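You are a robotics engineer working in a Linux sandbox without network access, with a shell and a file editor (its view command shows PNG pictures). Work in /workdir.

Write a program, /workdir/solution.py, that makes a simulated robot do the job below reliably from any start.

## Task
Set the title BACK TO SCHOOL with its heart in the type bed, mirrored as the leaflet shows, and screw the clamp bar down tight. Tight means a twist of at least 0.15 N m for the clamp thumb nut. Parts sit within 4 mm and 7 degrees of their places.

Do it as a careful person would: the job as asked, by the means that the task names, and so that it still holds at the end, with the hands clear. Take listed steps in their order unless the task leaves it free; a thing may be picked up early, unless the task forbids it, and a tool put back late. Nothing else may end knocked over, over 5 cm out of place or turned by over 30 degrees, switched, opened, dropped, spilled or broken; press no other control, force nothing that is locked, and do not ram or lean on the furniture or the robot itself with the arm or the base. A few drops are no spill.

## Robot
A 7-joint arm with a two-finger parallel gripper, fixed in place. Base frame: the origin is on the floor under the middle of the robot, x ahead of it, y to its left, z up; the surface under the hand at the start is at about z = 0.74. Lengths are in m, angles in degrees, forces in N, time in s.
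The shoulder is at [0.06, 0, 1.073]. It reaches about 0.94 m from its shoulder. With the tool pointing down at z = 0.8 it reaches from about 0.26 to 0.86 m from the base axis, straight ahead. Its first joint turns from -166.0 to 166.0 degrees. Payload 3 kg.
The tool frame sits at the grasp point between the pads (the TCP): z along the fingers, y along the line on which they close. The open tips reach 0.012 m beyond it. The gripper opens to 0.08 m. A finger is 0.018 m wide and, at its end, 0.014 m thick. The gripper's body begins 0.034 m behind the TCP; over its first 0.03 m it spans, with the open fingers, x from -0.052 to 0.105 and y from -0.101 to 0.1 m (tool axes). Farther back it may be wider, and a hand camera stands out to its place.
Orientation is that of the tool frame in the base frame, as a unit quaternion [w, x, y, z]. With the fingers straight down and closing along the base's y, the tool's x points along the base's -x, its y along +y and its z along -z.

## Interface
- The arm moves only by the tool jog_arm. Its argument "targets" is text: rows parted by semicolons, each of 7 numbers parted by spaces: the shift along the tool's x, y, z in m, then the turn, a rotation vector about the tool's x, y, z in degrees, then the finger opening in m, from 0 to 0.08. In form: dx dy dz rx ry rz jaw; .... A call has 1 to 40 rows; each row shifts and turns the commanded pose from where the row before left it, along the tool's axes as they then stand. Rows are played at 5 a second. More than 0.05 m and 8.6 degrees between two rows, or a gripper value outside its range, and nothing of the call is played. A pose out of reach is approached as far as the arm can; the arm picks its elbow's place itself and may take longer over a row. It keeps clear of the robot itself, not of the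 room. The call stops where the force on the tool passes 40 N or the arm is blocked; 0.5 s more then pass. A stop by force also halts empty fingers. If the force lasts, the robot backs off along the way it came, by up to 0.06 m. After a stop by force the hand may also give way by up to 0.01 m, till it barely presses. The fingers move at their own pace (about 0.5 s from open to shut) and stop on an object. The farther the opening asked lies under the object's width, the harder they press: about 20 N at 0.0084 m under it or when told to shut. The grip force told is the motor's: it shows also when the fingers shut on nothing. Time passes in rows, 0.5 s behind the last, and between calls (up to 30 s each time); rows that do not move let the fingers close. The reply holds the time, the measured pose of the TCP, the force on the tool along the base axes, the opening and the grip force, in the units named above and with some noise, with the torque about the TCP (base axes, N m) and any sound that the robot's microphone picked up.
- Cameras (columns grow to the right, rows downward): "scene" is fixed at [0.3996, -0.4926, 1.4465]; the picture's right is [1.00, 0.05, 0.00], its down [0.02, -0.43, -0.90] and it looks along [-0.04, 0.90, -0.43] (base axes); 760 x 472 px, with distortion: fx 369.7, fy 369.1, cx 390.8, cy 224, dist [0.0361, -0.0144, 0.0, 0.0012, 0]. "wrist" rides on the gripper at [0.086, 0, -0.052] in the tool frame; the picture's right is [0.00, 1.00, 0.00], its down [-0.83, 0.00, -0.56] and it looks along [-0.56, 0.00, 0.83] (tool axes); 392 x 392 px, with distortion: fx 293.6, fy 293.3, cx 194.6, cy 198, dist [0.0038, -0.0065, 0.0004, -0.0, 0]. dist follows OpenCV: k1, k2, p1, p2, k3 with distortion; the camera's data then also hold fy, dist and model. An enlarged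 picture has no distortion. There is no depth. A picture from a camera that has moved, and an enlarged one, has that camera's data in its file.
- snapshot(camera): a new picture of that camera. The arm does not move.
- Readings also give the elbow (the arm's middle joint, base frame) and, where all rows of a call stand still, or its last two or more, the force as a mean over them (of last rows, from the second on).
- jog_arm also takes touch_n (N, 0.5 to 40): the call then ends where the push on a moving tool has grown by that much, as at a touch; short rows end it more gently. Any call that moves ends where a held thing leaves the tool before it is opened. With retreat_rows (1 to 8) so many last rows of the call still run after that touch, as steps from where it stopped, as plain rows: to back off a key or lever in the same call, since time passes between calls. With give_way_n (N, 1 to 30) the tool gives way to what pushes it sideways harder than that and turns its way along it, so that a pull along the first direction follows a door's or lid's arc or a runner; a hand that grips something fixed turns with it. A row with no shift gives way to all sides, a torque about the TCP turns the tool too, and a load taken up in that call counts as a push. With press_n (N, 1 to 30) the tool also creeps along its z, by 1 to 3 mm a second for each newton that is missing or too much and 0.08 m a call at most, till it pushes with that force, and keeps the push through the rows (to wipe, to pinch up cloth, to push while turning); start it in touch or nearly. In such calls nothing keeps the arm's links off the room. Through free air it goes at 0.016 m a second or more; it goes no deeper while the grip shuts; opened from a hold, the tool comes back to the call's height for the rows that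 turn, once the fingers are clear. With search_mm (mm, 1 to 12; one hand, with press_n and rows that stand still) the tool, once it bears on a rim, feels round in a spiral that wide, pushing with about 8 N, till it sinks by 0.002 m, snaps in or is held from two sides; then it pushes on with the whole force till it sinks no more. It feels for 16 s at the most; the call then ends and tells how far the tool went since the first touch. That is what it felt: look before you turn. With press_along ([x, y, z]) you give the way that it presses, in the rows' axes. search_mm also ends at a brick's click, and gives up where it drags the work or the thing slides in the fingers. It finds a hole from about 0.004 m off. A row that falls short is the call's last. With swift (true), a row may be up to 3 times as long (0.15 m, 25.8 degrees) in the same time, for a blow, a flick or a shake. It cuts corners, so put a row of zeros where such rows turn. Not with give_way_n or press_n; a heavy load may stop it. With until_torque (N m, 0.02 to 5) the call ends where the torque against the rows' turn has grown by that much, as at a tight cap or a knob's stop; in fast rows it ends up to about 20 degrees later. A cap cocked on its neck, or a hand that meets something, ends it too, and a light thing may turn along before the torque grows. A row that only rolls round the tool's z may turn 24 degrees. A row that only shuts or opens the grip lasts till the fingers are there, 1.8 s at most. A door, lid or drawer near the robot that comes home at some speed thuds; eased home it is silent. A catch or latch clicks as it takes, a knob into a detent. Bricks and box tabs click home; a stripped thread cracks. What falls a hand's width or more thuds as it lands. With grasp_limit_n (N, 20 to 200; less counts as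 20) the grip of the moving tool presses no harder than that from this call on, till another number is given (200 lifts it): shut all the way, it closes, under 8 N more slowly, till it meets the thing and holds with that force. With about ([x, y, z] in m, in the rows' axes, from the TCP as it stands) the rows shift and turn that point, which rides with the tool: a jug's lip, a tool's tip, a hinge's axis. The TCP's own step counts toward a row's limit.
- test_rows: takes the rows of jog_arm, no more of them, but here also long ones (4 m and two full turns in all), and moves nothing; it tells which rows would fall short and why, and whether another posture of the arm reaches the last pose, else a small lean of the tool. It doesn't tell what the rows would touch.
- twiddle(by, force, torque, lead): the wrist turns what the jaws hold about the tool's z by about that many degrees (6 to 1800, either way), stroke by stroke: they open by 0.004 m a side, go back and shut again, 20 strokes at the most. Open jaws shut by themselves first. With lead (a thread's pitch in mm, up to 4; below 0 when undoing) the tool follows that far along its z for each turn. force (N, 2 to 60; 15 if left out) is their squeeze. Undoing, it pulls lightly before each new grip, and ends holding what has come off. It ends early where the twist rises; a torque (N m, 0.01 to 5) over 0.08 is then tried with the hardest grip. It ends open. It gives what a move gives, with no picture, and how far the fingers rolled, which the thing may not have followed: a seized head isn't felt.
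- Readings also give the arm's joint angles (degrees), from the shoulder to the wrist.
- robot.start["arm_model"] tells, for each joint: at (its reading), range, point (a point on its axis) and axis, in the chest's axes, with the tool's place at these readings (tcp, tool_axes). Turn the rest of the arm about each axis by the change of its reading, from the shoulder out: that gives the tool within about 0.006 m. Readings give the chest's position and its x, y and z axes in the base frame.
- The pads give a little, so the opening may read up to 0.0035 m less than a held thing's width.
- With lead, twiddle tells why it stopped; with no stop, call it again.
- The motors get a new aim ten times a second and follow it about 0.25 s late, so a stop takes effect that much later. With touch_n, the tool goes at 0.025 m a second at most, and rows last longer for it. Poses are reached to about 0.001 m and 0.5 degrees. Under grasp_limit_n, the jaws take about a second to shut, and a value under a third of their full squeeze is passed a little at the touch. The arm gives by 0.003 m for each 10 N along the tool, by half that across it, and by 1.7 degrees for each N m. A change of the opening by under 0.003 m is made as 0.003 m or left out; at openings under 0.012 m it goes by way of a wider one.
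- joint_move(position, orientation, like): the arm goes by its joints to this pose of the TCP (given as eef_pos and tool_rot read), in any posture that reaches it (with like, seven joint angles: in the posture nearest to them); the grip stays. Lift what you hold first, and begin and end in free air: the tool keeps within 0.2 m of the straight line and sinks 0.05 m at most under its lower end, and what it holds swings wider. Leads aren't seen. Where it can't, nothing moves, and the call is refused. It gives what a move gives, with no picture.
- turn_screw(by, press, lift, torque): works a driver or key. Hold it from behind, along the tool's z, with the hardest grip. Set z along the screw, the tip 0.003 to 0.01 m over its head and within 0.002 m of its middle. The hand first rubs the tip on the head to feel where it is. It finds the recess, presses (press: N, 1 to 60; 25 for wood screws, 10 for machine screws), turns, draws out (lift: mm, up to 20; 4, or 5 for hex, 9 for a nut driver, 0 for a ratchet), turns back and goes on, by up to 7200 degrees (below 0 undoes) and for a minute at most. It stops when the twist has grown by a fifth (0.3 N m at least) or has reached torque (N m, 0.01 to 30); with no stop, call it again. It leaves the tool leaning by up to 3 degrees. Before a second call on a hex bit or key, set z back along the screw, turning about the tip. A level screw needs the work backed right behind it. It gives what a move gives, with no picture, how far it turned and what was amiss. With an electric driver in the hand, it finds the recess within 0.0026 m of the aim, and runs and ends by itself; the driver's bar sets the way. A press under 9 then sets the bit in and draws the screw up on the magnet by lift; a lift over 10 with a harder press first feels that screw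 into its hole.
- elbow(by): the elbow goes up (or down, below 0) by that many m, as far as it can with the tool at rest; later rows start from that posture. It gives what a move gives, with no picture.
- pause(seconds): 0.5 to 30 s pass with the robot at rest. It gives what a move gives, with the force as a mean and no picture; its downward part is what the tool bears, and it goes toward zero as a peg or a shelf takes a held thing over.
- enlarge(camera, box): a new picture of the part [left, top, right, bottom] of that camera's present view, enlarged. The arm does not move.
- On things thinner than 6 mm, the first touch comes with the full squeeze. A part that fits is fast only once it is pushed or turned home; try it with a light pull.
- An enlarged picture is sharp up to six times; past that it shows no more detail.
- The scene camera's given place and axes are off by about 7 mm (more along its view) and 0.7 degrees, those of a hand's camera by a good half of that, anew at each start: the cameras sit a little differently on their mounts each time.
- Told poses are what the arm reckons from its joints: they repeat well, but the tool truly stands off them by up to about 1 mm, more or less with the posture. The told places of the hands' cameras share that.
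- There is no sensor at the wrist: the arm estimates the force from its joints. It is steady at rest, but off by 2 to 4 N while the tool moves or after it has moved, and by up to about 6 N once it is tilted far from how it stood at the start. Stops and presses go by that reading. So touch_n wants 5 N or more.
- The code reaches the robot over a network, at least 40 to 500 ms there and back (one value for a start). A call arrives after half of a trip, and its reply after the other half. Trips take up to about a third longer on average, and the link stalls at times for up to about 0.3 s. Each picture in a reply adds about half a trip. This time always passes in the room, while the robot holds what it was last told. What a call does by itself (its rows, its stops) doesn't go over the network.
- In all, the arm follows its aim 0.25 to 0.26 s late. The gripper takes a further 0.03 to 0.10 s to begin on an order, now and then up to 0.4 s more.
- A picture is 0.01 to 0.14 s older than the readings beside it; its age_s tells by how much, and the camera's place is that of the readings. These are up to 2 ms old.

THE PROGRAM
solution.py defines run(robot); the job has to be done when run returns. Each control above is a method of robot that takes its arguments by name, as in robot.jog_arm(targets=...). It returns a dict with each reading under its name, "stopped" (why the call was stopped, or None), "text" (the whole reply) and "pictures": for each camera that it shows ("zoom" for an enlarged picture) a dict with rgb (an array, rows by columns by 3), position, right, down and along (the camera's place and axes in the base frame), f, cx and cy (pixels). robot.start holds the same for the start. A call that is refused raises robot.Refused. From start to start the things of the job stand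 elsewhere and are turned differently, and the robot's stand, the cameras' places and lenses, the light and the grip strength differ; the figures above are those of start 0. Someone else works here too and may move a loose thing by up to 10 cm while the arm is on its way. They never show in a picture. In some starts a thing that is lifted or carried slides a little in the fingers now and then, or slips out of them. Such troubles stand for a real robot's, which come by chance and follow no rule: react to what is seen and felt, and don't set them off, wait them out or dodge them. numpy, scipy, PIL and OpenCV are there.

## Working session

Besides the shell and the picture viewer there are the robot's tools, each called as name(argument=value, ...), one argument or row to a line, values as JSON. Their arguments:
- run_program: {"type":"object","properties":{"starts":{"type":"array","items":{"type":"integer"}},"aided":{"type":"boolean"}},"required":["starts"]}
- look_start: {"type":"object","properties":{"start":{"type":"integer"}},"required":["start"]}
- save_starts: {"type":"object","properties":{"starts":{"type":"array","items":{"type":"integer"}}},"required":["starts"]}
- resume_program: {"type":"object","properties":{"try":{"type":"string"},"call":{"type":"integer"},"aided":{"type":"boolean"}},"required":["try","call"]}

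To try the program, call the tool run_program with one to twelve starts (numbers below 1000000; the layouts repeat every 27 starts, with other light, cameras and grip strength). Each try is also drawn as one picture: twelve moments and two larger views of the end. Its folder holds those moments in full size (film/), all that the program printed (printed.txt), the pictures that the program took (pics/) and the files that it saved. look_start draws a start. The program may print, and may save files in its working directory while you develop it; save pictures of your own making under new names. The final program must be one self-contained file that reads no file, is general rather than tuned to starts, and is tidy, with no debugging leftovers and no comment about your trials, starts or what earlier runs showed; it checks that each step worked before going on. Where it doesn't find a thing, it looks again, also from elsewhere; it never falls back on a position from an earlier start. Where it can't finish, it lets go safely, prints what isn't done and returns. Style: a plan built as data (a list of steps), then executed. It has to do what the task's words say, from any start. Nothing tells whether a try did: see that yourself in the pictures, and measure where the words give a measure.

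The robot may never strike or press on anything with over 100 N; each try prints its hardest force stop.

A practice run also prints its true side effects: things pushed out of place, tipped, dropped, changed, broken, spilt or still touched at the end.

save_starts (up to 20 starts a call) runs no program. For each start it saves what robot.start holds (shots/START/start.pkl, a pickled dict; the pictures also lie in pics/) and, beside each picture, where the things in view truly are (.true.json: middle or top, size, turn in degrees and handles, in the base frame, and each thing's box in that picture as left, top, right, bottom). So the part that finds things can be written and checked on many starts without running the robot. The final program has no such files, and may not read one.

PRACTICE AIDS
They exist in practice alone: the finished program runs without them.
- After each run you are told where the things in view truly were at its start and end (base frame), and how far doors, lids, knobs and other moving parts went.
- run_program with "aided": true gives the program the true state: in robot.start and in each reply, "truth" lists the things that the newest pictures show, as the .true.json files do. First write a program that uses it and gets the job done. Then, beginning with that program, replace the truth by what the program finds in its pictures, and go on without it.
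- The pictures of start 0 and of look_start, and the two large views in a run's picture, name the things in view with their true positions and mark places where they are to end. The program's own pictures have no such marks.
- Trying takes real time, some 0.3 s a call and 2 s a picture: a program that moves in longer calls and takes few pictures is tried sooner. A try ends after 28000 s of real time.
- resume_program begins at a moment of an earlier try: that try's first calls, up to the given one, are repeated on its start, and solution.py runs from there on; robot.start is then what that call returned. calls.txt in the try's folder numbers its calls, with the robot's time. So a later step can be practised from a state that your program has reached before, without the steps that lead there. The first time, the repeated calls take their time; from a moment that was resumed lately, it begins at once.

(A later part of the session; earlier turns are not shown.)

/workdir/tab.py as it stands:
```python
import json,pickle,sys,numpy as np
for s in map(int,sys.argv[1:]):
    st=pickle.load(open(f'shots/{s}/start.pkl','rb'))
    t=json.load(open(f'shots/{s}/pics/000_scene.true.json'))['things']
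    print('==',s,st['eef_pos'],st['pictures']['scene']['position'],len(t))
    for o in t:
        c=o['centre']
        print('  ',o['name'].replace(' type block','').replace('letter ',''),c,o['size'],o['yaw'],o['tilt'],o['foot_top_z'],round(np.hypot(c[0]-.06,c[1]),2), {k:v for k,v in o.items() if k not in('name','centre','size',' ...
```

View /workdir/v/m0.png

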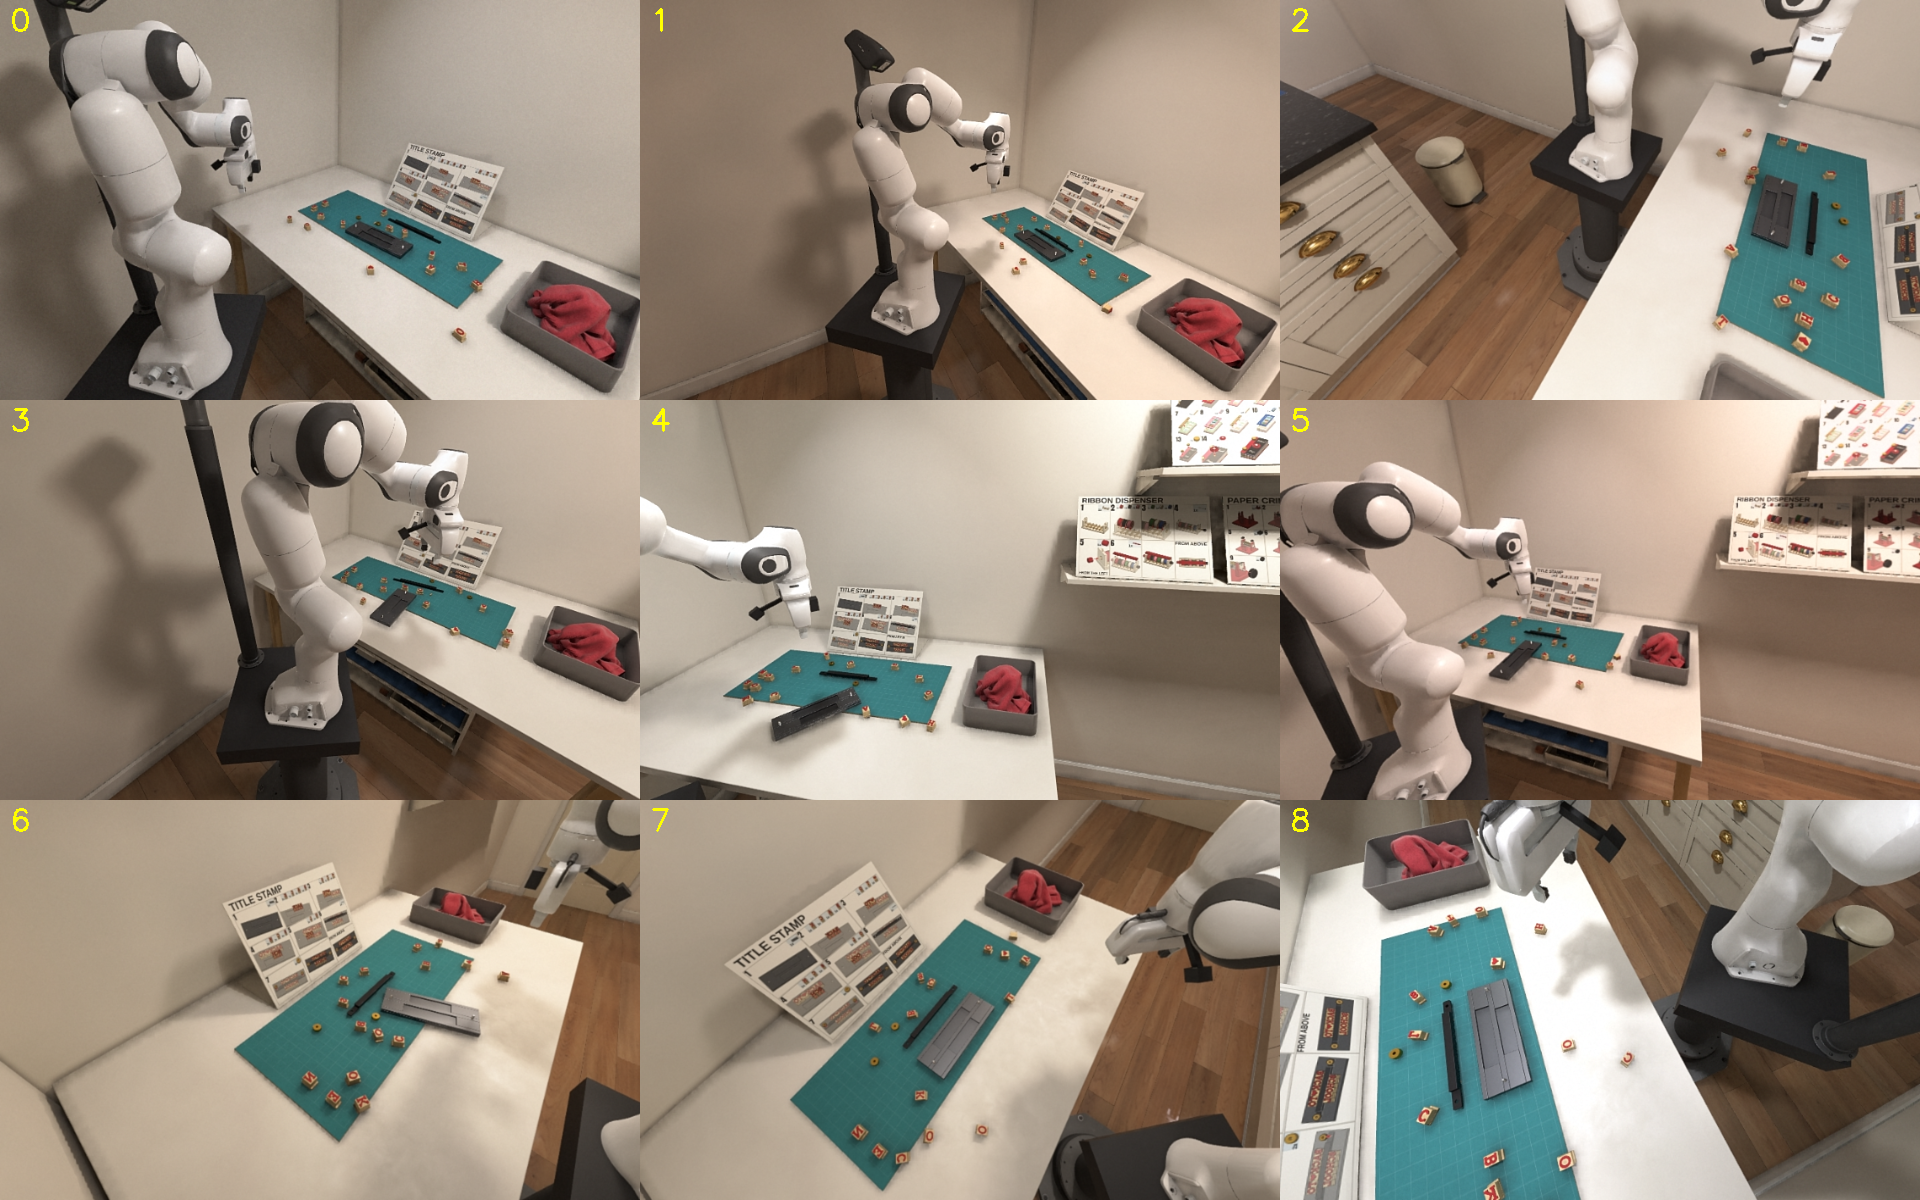

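View /workdir/v/m2.png

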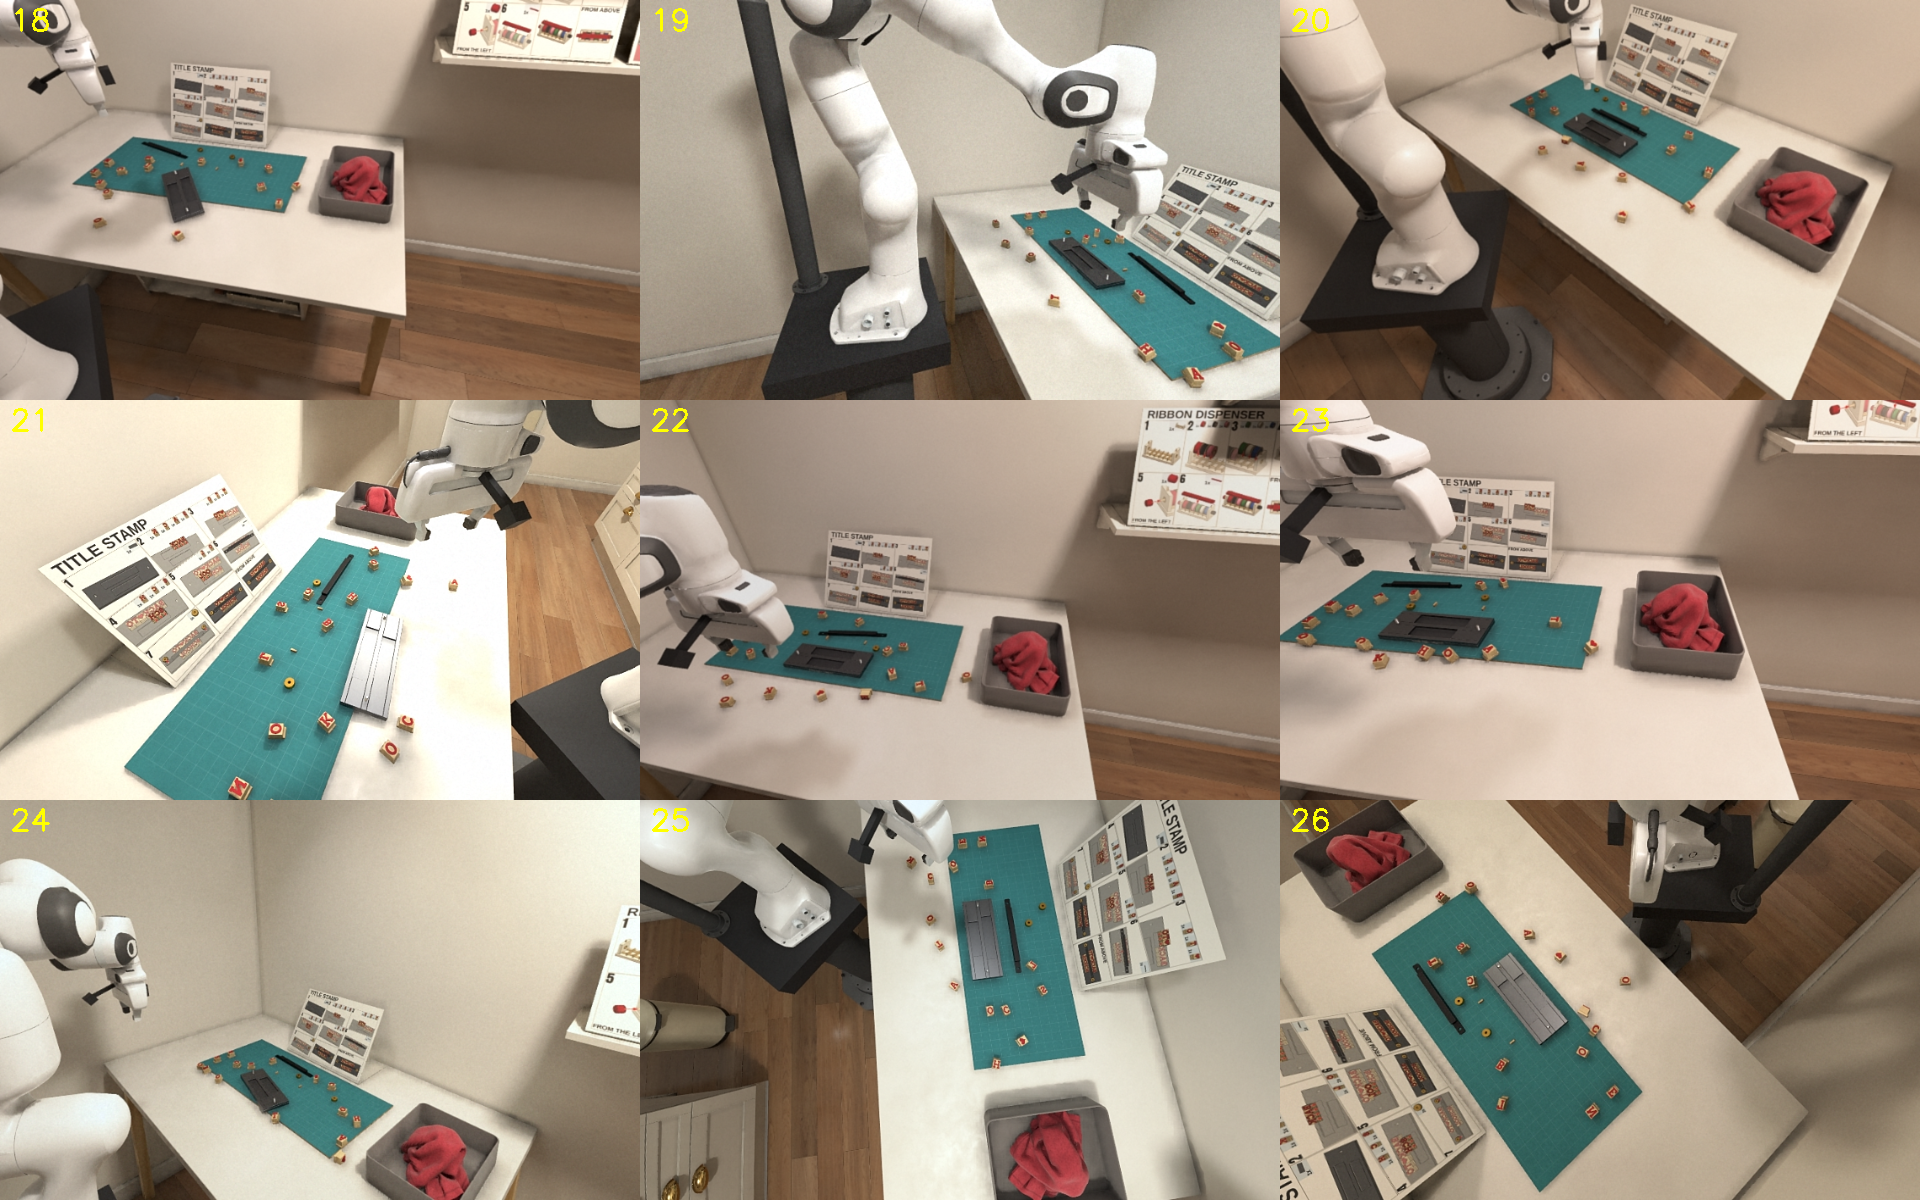

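```bash
cd /workdir && python3 tab.py 21 && cat > solution.py <<'E'
import numpy as np, cv2
def run(robot):
    for k,b in enumerate([[40,85,340,340],[40,150,160,270],[140,120,260,240],[220,85,340,205],[100,220,220,340],[180,190,300,310],[240,140,360,260],[390,245,500,380],[330,175,440,285],[300,280,420,400]]):
        r=robot.enlarge(camera='scene',box=b)
        p=r['pictures']['zoom']
        print(r['text'], p['rgb'].shape, {a:b for a,b in p.items() if a!='rgb'})
    print(robot.start.get('truth'))
E
```

```text
== 21 [0.3631, 0.3214, 1.0398] [0.0555 0.6478 1.2844] 16
   steel type bed [0.341, 0.43, 0.759] [0.25, 0.092, 0.03] -39.0 5 [0.739, 0.779] 0.51 
   b [0.459, 0.499, 0.758] [0.016, 0.03, 0.023] 25.0 0 [0.746, 0.769] 0.64 
   a [0.473, 0.115, 0.752] [0.02, 0.03, 0.023] -127.0 0 [0.74, 0.763] 0.43 
   c [0.578, 0.508, 0.758] [0.018, 0.03, 0.023] -140.0 0 [0.746, 0.769] 0.73 
   k [0.25, 0.581, 0.758] [0.02, 0.03, 0.023] 117.0 0 [0.746, 0.769] 0.61 
   heart [0.532, 0.228, 0.755] [0.022, 0.03, 0.023] 171.0 12 [0.74, 0.77] 0.52 
   t [0.689, 0.25, 0.758] [0.018, 0.03, 0.023] -176.0 0 [0.746, 0.769] 0.68 
   o [0.169, 0.495, 0.752] [0.019, 0.03, 0.023] -63.0 0 [0.74, 0.763] 0.51 
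   s [0.558, 0.588, 0.758] [0.016, 0.03, 0.023] -37.0 0 [0.746, 0.769] 0.77 
   c [0.198, 0.444, 0.752] [0.018, 0.03, 0.023] 137.0 0 [0.74, 0.763] 0.46 
   h [0.519, 0.406, 0.758] [0.02, 0.03, 0.023] -151.0 0 [0.746, 0.769] 0.61 
   o [0.267, 0.669, 0.758] [0.019, 0.03, 0.023] 158.0 0 [0.746, 0.769] 0.7 
   o [0.627, 0.285, 0.758] [0.019, 0.03, 0.023] -78.0 0 [0.746, 0.769] 0.63 
   l [0.42, 0.658, 0.758] [0.016, 0.03, 0.023] 141.0 0 [0.746, 0.769] 0.75 
   black clamp bar [0.624, 0.407, 0.752] [0.24, 0.016, 0.013] 134.0 0 [0.746, 0.759] 0.7 
   clamp thumb nut [0.349, 0.624, 0.751] [0.022, 0.022, 0.011] 125.0 0 [0.746, 0.757] 0.69 
```

run_program(
  starts=[21],
  aided=true,
)

```text
start 21: the program ran to its end; ended at 4 s after 10 calls; force stops 0; side effects: none; picture: runs/004_start21/film.png
truly, at the start (base frame, m): steel type bed middle [0.341, 0.43, 0.759], turned -39.0 degrees; letter b type block middle [0.459, 0.499, 0.758], turned 25.0 degrees; letter a type block middle [0.473, 0.115, 0.752], turned -127.0 degrees; letter c type block middle [0.578, 0.508, 0.758], turned -140.0 degrees; letter k type block middle [0.25, 0.581, 0.758], turned 117.0 degrees; heart type block middle [0.532, 0.228, 0.755], turned 171.0 degrees; letter t type block middle [0.689, 0.25, 0.758], turned -176.0 degrees; letter o type block middle [0.169, 0.495, 0.752], turned -63.0 degrees; letter s type block middle [0.558, 0.588, 0.758], turned -37.0 degrees; letter c type block middle [0.198, 0.444, 0.752], turned 137.0 degrees; letter h type block middle [0.519, 0.406, 0.758], turned -151.0 degrees; letter o type block middle [0.267, 0.669, 0.758], turned 158.0 degrees; letter o type block middle [0.627, 0.285, 0.758], turned -78.0 degrees;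 letter l type block middle [0.42, 0.658, 0.758], turned 141.0 degrees; black clamp bar middle [0.624, 0.407, 0.752], turned 134.0 degrees; clamp thumb nut middle [0.349, 0.624, 0.751], turned 125.0 degrees
truly, at the end (base frame, m): steel type bed middle [0.341, 0.43, 0.759], turned -39.0 degrees; letter b type block middle [0.459, 0.499, 0.758], turned 25.0 degrees; letter a type block middle [0.473, 0.115, 0.752], turned -127.0 degrees; letter c type block middle [0.578, 0.508, 0.758], turned -140.0 degrees; letter k type block middle [0.25, 0.581, 0.758], turned 117.0 degrees; heart type block middle [0.532, 0.228, 0.755], turned 171.0 degrees; letter t type block middle [0.689, 0.25, 0.758], turned -176.0 degrees; letter o type block middle [0.169, 0.495, 0.752], turned -63.0 degrees; letter s type block middle [0.558, 0.588, 0.758], turned -37.0 degrees; letter c type block middle [0.198, 0.444, 0.752], turned 137.0 degrees; letter h type block middle [0.519, 0.406, 0.758], turned -151.0 degrees; letter o type block middle [0.267, 0.669, 0.758], turned 158.0 degrees; letter o type block middle [0.627, 0.285, 0.758], turned -78.0 degrees; letter l type block middle [0.42, 0.658, 0.758], turned 141.0 degrees; black clamp bar middle [0.624, 0.407, 0.752], turned 134.0 degrees; clamp thumb nut middle [0.349, 0.624, 0.751], turned 125.0 degrees
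87]), 'along': array([ 0.6797, -0.2626, -0.6849]), 'f': 1311.5, 'cx': 502.3, 'cy': -222.7, 'age_s': 0.078}
[{'name': 'steel type bed', 'centre': [0.341, 0.43, 0.759], 'size': [0.25, 0.092, 0.03], 'yaw': -39.0, 'tilt': 5, 'foot_top_z': [0.739, 0.779]}, {'name': 'letter b type block', 'centre': [0.459, 0.499, 0.758], 'size': [0.016, 0.03, 0.023], 'yaw': 25.0, 'tilt': 0, 'foot_top_z': [0.746, 0.769]}, {'name': 'letter a type block', 'centre': [0.473, 0.115, 0.752], 'size': [0.02, 0.03, 0.023], 'yaw': -127.0, 'tilt': 0, 'foot_top_z': [0.74, 0.763]}, {'name': 'letter c type block', 'centre': [0.578, 0.508, 0.758], 'size': [0.018, 0.03, 0.023], 'yaw': -140.0, 'tilt': 0, 'foot_top_z': [0.746, 0.769]}, {'name': 'letter k type block', 'centre': [0.25, 0.581, 0.758], 'size': [0.02, 0.03, 0.023], 'yaw': 117.0, 'tilt': 0, 'foot_top_z': [0.746, 0.769]}, {'name': 'heart type block', 'centre': [0.532, 0.228, 0.755], 'size': [0.022, 0.03, 0.023], 'yaw': 171.0, 'tilt': 12, 'foot_top_z': [0.74, 0.77]}, {'name': 'letter t type block', 'centre': [0.689, 0.25, 0.758], 'size': [0.018, 0.03, 0.023], 'yaw': -176.0, 'tilt': 0, 'foot_top_z': [0.746, 0.769]}, {'name': 'letter o type block', 'centre': [0.169, 0.495, 0.752], 'size': [0.019, 0.03, 0.023], 'yaw': -63.0, 'tilt': 0, 'foot_top_z': [0.74, 0.763]}, {'name': 'letter s type block', 'centre': [0.558, 0.588, 0.758], 'size': [0.016, 0.03, 0.023], 'yaw': -37.0, 'tilt': 0, 'foot_top_z': [0.746, 0.769]}, {'name': 'letter c type block', 'centre': [0.198, 0.444, 0.752], 'size': [0.018, 0.03, 0.023], 'yaw': 137.0, 'tilt': 0, 'foot_top_z': [0.74, 0.763]}, {'name': 'letter h type block', 'centre': [0.519, 0.406, 0.758], 'size': [0.02, 0.03, 0.023], 'yaw': -151.0, 'tilt': 0, 'foot_top_z': [0.746, 0.769]}, {'name': 'letter o type block', 'centre': [0.267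, 0.669, 0.758], 'size': [0.019, 0.03, 0.023], 'yaw': 158.0, 'tilt': 0, 'foot_top_z': [0.746, 0.769]}, {'name': 'letter o type block', 'centre': [0.627, 0.285, 0.758], 'size': [0.019, 0.03, 0.023], 'yaw': -78.0, 'tilt': 0, 'foot_top_z': [0.746, 0.769]}, {'name': 'letter l type block', 'centre': [0.42, 0.658, 0.758], 'size': [0.016, 0.03, 0.023], 'yaw': 141.0, 'tilt': 0, 'foot_top_z': [0.746, 0.769]}, {'name': 'black clamp bar', 'centre': [0.624, 0.407, 0.752], 'size': [0.24, 0.016, 0.013], 'yaw': 134.0, 'tilt': 0, 'foot_top_z': [0.746, 0.759]}, {'name': 'clamp thumb nut', 'centre': [0.349, 0.624, 0.751], 'size': [0.022, 0.022, 0.011], 'yaw': 125.0, 'tilt': 0, 'foot_top_z': [0.746, 0.757]}]
```

```bash
cd /workdir && ls -R runs/004_start21 | head -60; head -c 1200 runs/004_start21/printed.txt; cat runs/004_start21/calls.txt
```

```text
runs/004_start21:
calls.txt
film
film.png
pics
printed.txt
solution.py

runs/004_start21/film:
00_0s.png
01_0s.png
02_0s.png
03_0s.png
04_0s.png
05_0s.png
06_4s.png
07_4s.png
08_4s.png
09_4s.png
10_4s.png
11_4s.png

runs/004_start21/pics:
000_scene.json
000_scene.png
000_wrist.json
000_wrist.png
001_zoom.json
001_zoom.png
002_zoom.json
002_zoom.png
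003_zoom.json
003_zoom.png
004_zoom.json
004_zoom.png
005_zoom.json
005_zoom.png
006_zoom.json
006_zoom.png
007_zoom.json
007_zoom.png
008_zoom.json
008_zoom.png
009_zoom.json
009_zoom.png
010_zoom.json
010_zoom.png
1.86 times; it has an f, cx and cy of its own (473, 760, 3) {'position': array([0.0555, 0.6478, 1.2844]), 'right': array([-0.3604, -0.9328,  0.    ]), 'down': array([-0.6388,  0.2468, -0.7287]), 'along': array([ 0.6797, -0.2626, -0.6849]), 'f': 612.9, 'cx': 736.7, 'cy': 257.4, 'age_s': 0.093}
3.98 times; it has an f, cx and cy of its own (473, 760, 3) {'position': array([0.0555, 0.6478, 1.2844]), 'right': array([-0.3604, -0.9328,  0.    ]), 'down': array([-0.6388,  0.2468, -0.7287]), 'along': array([ 0.6797, -0.2626, -0.6849]), 'f': 1312.4, 'cx': 1519.8, 'cy': 291.2, 'age_s': 0.102}
3.96 times; it has an f, cx and cy of its own (473, 760, 3) {'position': array([0.0555, 0.6478, 1.2844]), 'right': array([-0.3604, -0.9328,  0.    ]), 'down': array([-0.6388,  0.2468, -0.7287]), 'along': array([ 0.6797, -0.2626, -0.6849]), 'f': 1304.1, 'cx': 1127.0, 'cy': 409.3, 'age_s': 0.071}
3.96 times; it has an f, cx and cy of its own (473, 760, 3) {'position': array([0.0555, 0.6478, 1.2844]), 'right': array([-0.3604, -0.9328,  0.    ]), 'down': array([-0.6388,  0.2468, -0.7287]), 'along': array([ 0.6797, -0.2626, -0.6849]), 'f': 1303.3, 'cx': 815.5, 'cy': 547.2, 'age_s': 0.077}
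3.97 times; it has 1 0.2 s enlarge
2 0.6 s enlarge
3 1.1 s enlarge
4 1.5 s enlarge
5 1.9 s enlarge
6 2.3 s enlarge
7 2.8 s enlarge
8 3.3 s enlarge
9 3.7 s enlarge
10 4.1 s enlarge
```

View /workdir/runs/004_start21/film.png

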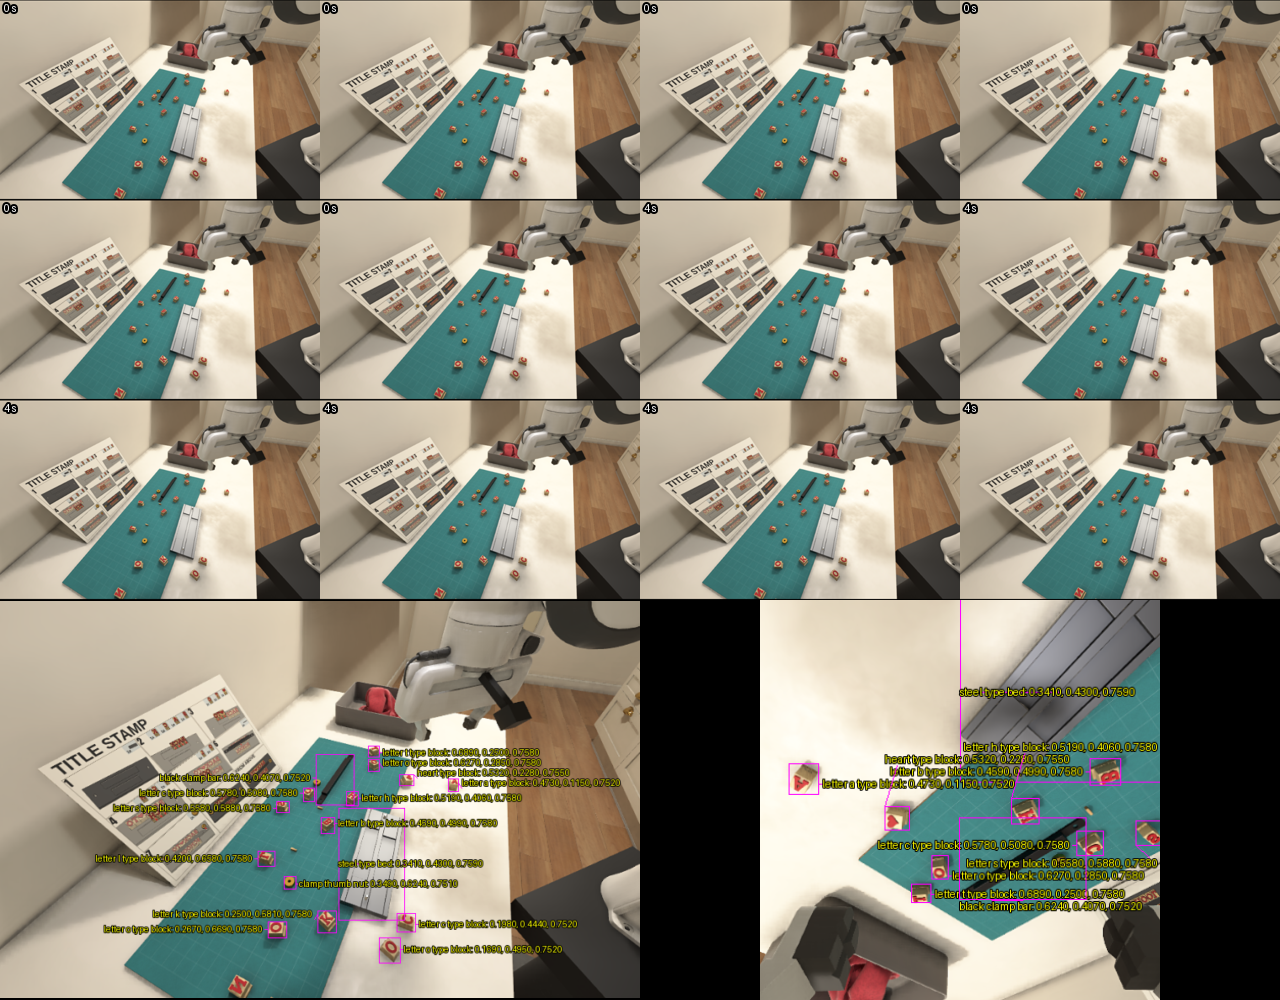

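```bash
cd /workdir && python3 -c "
import cv2,numpy as np
r='runs/004_start21/pics/%03d_zoom.png'
L=lambda i:cv2.imread(r%i)
cv2.imwrite('v/a.png',np.vstack([np.hstack([L(2),L(3)]),np.hstack([L(4),L(5)]),np.hstack([L(6),L(7)])]))
cv2.imwrite('v/b.png',np.vstack([np.hstack([L(8),L(9)]),np.hstack([L(10),L(1)])]))
"
```

```text
(no output)
```

View /workdir/v/a.png

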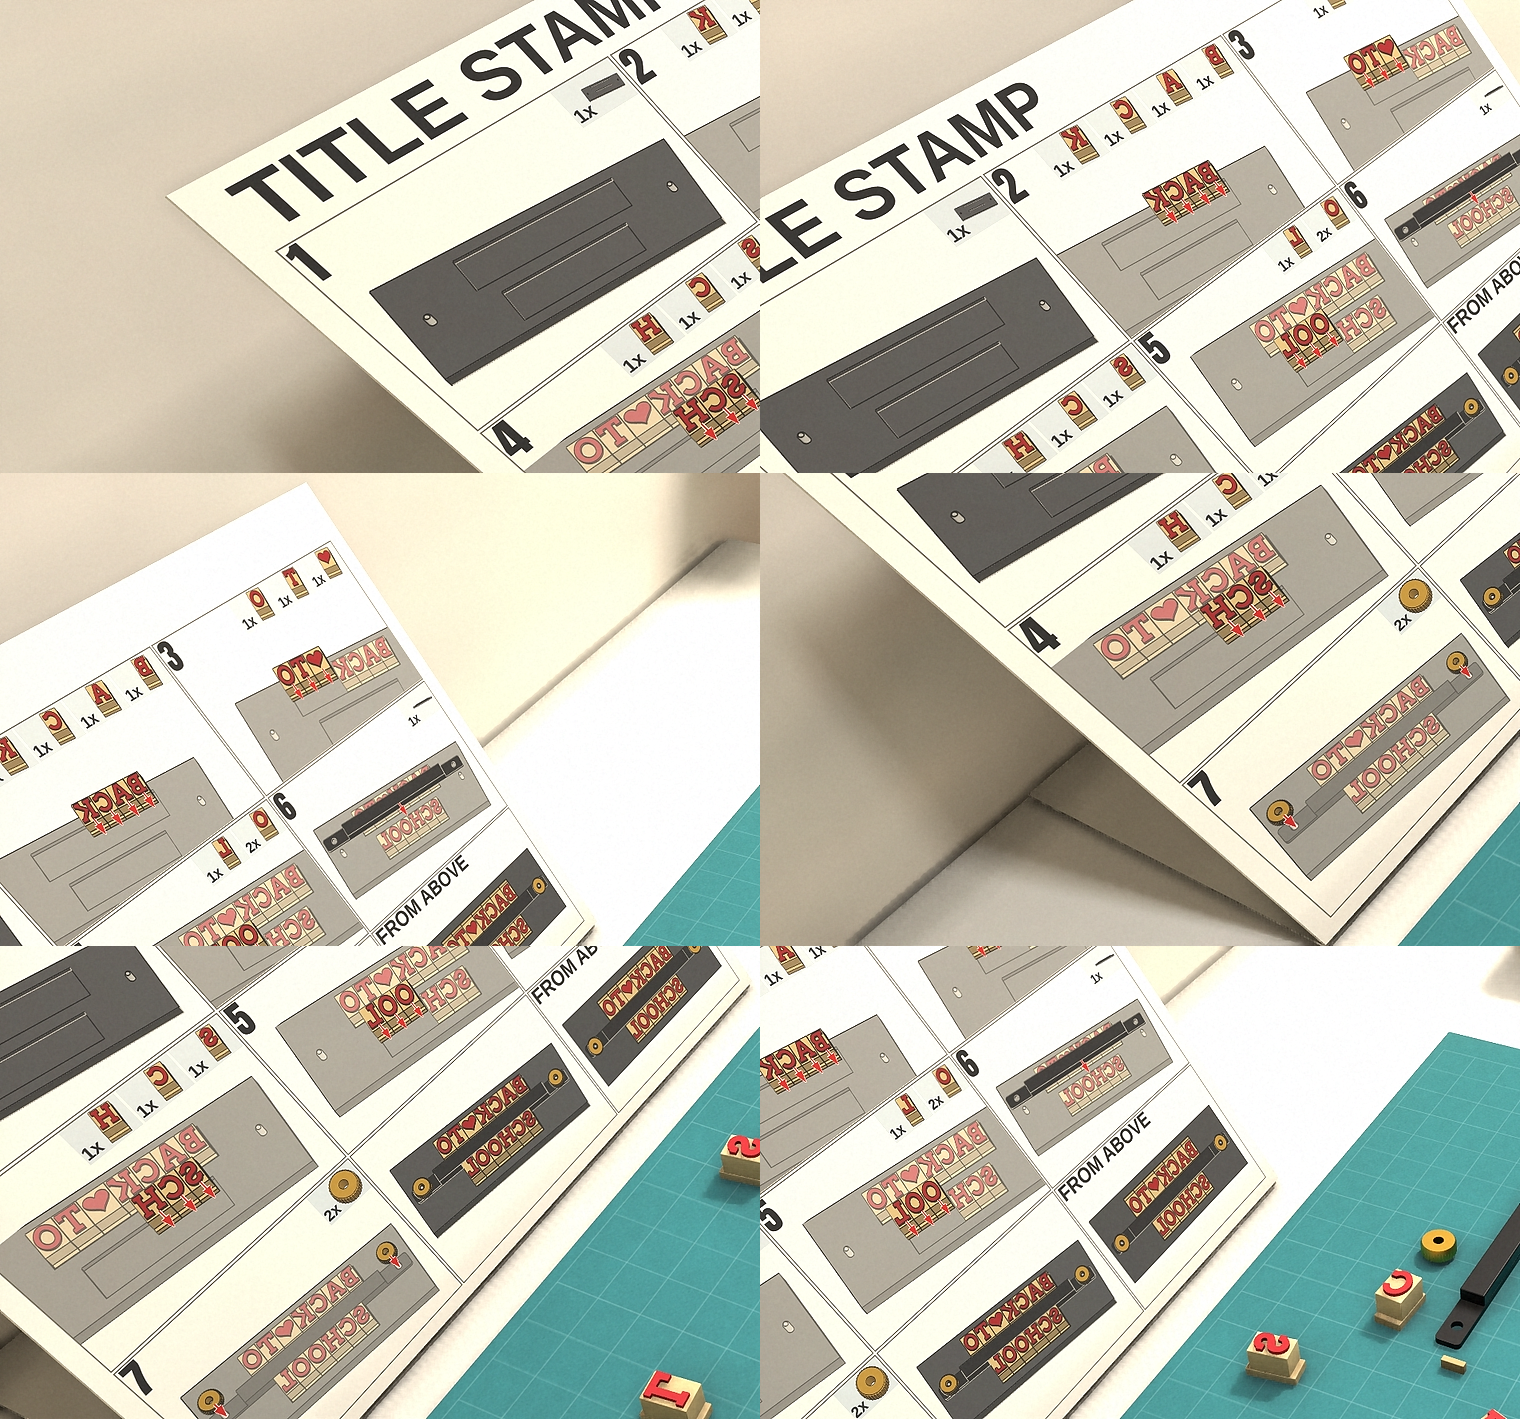

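View /workdir/v/b.png

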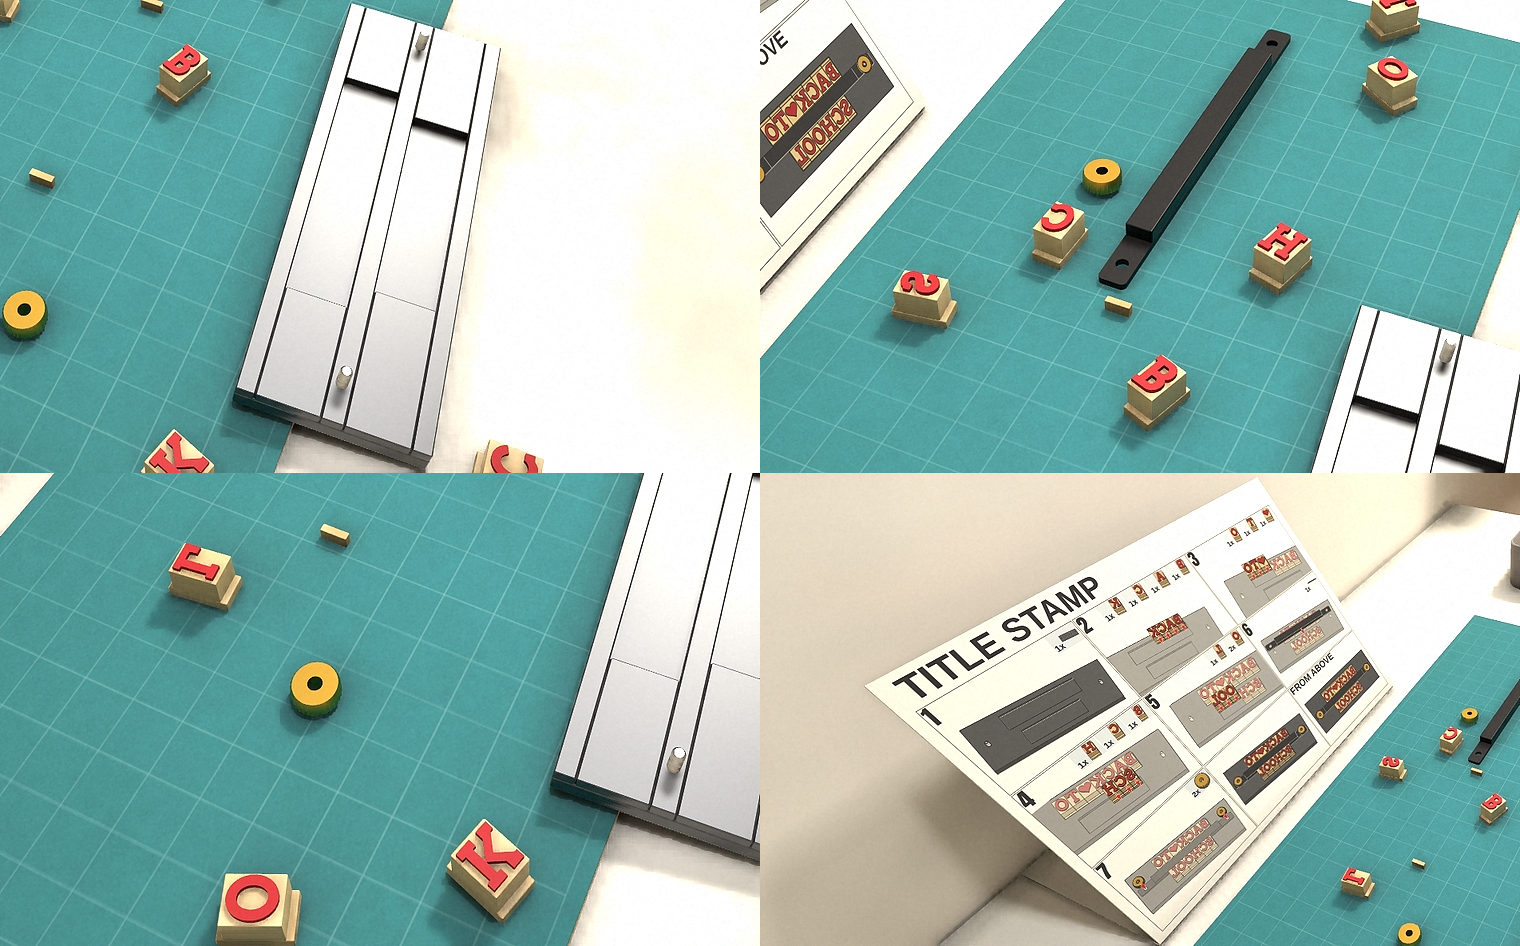

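```bash
cd /workdir && mkdir -p dev
cat > dev/plib.py <<'E'
import numpy as np, cv2, pickle, time
from scipy.spatial.transform import Rotation as Rot
def pose(r):
    w,x,y,z=r['tool_rot']
    return np.array(r['eef_pos'],float),Rot.from_quat([x,y,z,w]).as_matrix()
def down(yaw,pitch=0):
    # yaw: heading of tool -x (camera looks that way)
    a=np.radians(yaw)
    R=np.array([[-np.cos(a),-np.sin(a),0],[-np.sin(a),np.cos(a),0],[0,0,-1]]).T
    return R@Rot.from_euler('y',pitch,degrees=True).as_matrix()
class A:
    def __init__(s,robot):
        s.r=robot; s.last=robot.start; s.p,s.R=pose(s.last); s.jaw=min(.08,s.last['opening']); s.log=[]
    def move(s,p,R=None,jaw=None,step=.04,**kw):
        p=np.array(p,float); R=s.R if R is None else R
        if jaw is not None: s.jaw=jaw
        rv=Rot.from_matrix(s.R.T@R).as_rotvec()
        n=int(max(1,np.ceil(np.linalg.norm(p-s.p)/step),np.ceil(np.degrees(np.linalg.norm(rv))/8)))
        rows=[]
        for i in range(n):
            Ri=s.R@Rot.from_rotvec(rv*i/n).as_matrix()
            rows.append(list(Ri.T@(p-s.p)/n)+list(np.degrees(rv)/n)+[s.jaw])
        t=time.time()
        r=s.r.jog_arm(targets='; '.join(' '.join('%.6f'%v for v in w) for w in rows),**kw)
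        s.last=r; s.p,s.R=p,R
        mp,mR=pose(r)
        print('move',n,'rows err',np.round((mp-p)*1000,2),np.round(Rot.from_matrix(R.T@mR).as_rotvec(degrees=True),2),r['stopped'],r['clock'],list(r['pictures']),r['ft_force'],r['opening'],'%.1fs'%(time.time()-t))
        return r
    def pic(s,cam='wrist',box=None,tag=''):
        r=s.r.snapshot(camera=cam) if box is None else s.r.enlarge(camera=cam,box=[int(round(b)) for b in box])
        p=dict(list(r['pictures'].values())[0]); p['tag']=tag; p['reply']={k:v for k,v in r.items() if k!='pictures'}; p['last']={k:v for k,v in s.last.items() if k!='pictures'}
        s.log.append(p); return p
    def save(s):
        pickle.dump(s.log,open('log.pkl','wb'))
def proj(c,P):
    d=np.asarray(P)-c['position']; z=d@c['along']
    return np.array([c['cx']+c['f']*(d@c['right'])/z,c['cy']+c['f']*(d@c['down'])/z]),z
E
cat > dev/p1.py <<'E'
def run(robot):
    a=A(robot)
    T={t['name']:t for t in robot.start['truth']}
    c=np.array(T['steel type bed']['centre'])
    r=a.move(c+[0,0,.13],down(0))
    print(r['text']); print(r.keys())
    p=a.pic(); print(p['reply'].keys(),p['reply']['text'])
    p=a.pic(box=[98,98,294,294]); print(p['reply'].keys(),p['rgb'].shape,p['f'],p['cx'],p['cy'])
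    p=a.pic(box=[0,0,392,392]); print(p['rgb'].shape,p['f'],p['cx'],p['cy'])
    p=a.pic(box=[0,250,392,392]); print(p['rgb'].shape,p['f'],p['cx'],p['cy'])
    sc=robot.start['pictures']['scene']
    u,z=proj(sc,a.p+[0,0,.04]); a.pic('scene',[u[0]-60,u[1]-40,u[0]+60,u[1]+40])
    r=a.move(c+[0,0,.13],down(0),jaw=.03)
    a.pic(); a.pic(box=[120,242,270,392])
    r=a.move(c+[0,0,.13],down(90))
    a.pic()
    u,z=proj(sc,a.p+[0,0,.04]); a.pic('scene',[u[0]-60,u[1]-40,u[0]+60,u[1]+40])
    for i in range(3): a.move(a.p+[0.0005,0,0])
    r=robot.pause(seconds=1); print(r['text'])
    print(robot.test_rows(targets='0 0 0 0 0 -200 0.03; -0.4 0 0 0 0 0 0.03'))
    a.save()
E
cat dev/plib.py dev/p1.py > solution.py
```

```text
(no output)
```

run_program(
  starts=[17],
  aided=true,
)

```text
start 17: the program ran to its end; ended at 13 s after 17 calls; force stops 0; side effects: none; picture: runs/005_start17/film.png
truly, at the start (base frame, m): steel type bed middle [0.575, -0.05, 0.761], turned -90.0 degrees; letter b type block middle [0.689, 0.118, 0.758], turned -25.0 degrees; letter a type block middle [0.641, -0.455, 0.75], turned -79.0 degrees; letter c type block middle [0.653, -0.242, 0.758], turned -173.0 degrees; letter k type block middle [0.596, 0.228, 0.758], turned -105.0 degrees; heart type block middle [0.506, -0.268, 0.758], turned -84.0 degrees; letter t type block middle [0.483, -0.402, 0.754], turned 30.0 degrees; letter o type block middle [0.51, 0.267, 0.758], turned -29.0 degrees; letter s type block middle [0.775, -0.197, 0.758], turned 104.0 degrees; letter c type block middle [0.62, 0.187, 0.758], turned 121.0 degrees; letter h type block middle [0.56, -0.212, 0.758], turned 82.0 degrees; letter o type block middle [0.457, 0.082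, 0.752], turned -60.0 degrees; letter o type block middle [0.434, -0.153, 0.752], turned -4.0 degrees; letter l type block middle [0.63, 0.142, 0.758], turned 67.0 degrees; black clamp bar middle [0.689, -0.083, 0.756], turned 104.0 degrees; clamp thumb nut middle [0.774, 0.036, 0.751], turned 144.0 degrees
truly, at the end (base frame, m): steel type bed middle [0.575, -0.05, 0.761], turned -90.0 degrees; letter b type block middle [0.689, 0.118, 0.758], turned -25.0 degrees; letter a type block middle [0.641, -0.455, 0.75], turned -79.0 degrees; letter c type block middle [0.653, -0.242, 0.758], turned -173.0 degrees; letter k type block middle [0.596, 0.228, 0.758], turned -105.0 degrees; heart type block middle [0.506, -0.268, 0.758], turned -84.0 degrees; letter t type block middle [0.483, -0.402, 0.754], turned 30.0 degrees; letter o type block middle [0.51, 0.267, 0.758], turned -29.0 degrees; letter s type block middle [0.775, -0.197, 0.758], turned 104.0 degrees; letter c type block middle [0.62, 0.187, 0.758], turned 121.0 degrees; letter h type block middle [0.56, -0.212, 0.758], turned 82.0 degrees; letter o type block middle [0.457, 0.082, 0.752], turned -60.0 degrees; letter o type block middle [0.434, -0.153, 0.752], turned -4.0 degrees; letter l type block middle [0.63, 0.142, 0.758], turned 67.0 degrees; black clamp bar middle [0.689, -0.083, 0.756], turned 104.0 degrees; clamp thumb nut middle [0.774, 0.036, 0.751], turned 144.0 degrees
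y 0.0 m and 39.0 degrees; another posture of the arm reaches the last pose)', 'truth': [{'name': 'steel type bed', 'centre': [0.575, -0.05, 0.761], 'size': [0.25, 0.092, 0.03], 'yaw': -90.0, 'tilt': 0, 'foot_top_z': [0.746, 0.776]}, {'name': 'letter b type block', 'centre': [0.689, 0.118, 0.758], 'size': [0.016, 0.03, 0.023], 'yaw': -25.0, 'tilt': 0, 'foot_top_z': [0.746, 0.769]}, {'name': 'letter a type block', 'centre': [0.641, -0.455, 0.75], 'size': [0.02, 0.03, 0.023], 'yaw': -79.0, 'tilt': 90, 'foot_top_z': [0.74, 0.76]}, {'name': 'letter c type block', 'centre': [0.653, -0.242, 0.758], 'size': [0.018, 0.03, 0.023], 'yaw': -173.0, 'tilt': 0, 'foot_top_z': [0.746, 0.769]}, {'name': 'letter k type block', 'centre': [0.596, 0.228, 0.758], 'size': [0.02, 0.03, 0.023], 'yaw': -105.0, 'tilt': 0, 'foot_top_z': [0.746, 0.769]}, {'name': 'heart type block', 'centre': [0.506, -0.268, 0.758], 'size': [0.022, 0.03, 0.023], 'yaw': -84.0, 'tilt': 0, 'foot_top_z': [0.746, 0.769]}, {'name': 'letter t type block', 'centre': [0.483, -0.402, 0.754], 'size': [0.018, 0.03, 0.023], 'yaw': 30.0, 'tilt': 23, 'foot_top_z': [0.74, 0.768]}, {'name': 'letter o type block', 'centre': [0.51, 0.267, 0.758], 'size': [0.019, 0.03, 0.023], 'yaw': -29.0, 'tilt': 0, 'foot_top_z': [0.746, 0.769]}, {'name': 'letter s type block', 'centre': [0.775, -0.197, 0.758], 'size': [0.016, 0.03, 0.023], 'yaw': 104.0, 'tilt': 0, 'foot_top_z': [0.746, 0.769]}, {'name': 'letter c type block', 'centre': [0.62, 0.187, 0.758], 'size': [0.018, 0.03, 0.023], 'yaw': 121.0, 'tilt': 0, 'foot_top_z': [0.746, 0.769]}, {'name': 'letter h type block', 'centre': [0.56, -0.212, 0.758], 'size': [0.02, 0.03, 0.023], 'yaw': 82.0, 'tilt': 0, 'foot_top_z': [0.746, 0.769]}, {'name': 'letter o type block', 'centre': [0.457, 0.082, 0.752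], 'size': [0.019, 0.03, 0.023], 'yaw': -60.0, 'tilt': 0, 'foot_top_z': [0.74, 0.763]}, {'name': 'letter o type block', 'centre': [0.434, -0.153, 0.752], 'size': [0.019, 0.03, 0.023], 'yaw': -4.0, 'tilt': 0, 'foot_top_z': [0.74, 0.763]}, {'name': 'letter l type block', 'centre': [0.63, 0.142, 0.758], 'size': [0.016, 0.03, 0.023], 'yaw': 67.0, 'tilt': 0, 'foot_top_z': [0.746, 0.769]}, {'name': 'black clamp bar', 'centre': [0.689, -0.083, 0.756], 'size': [0.24, 0.016, 0.013], 'yaw': 104.0, 'tilt': 2, 'foot_top_z': [0.746, 0.767]}, {'name': 'clamp thumb nut', 'centre': [0.774, 0.036, 0.751], 'size': [0.022, 0.022, 0.011], 'yaw': 144.0, 'tilt': 0, 'foot_top_z': [0.746, 0.757]}], 'pictures': {}}
```

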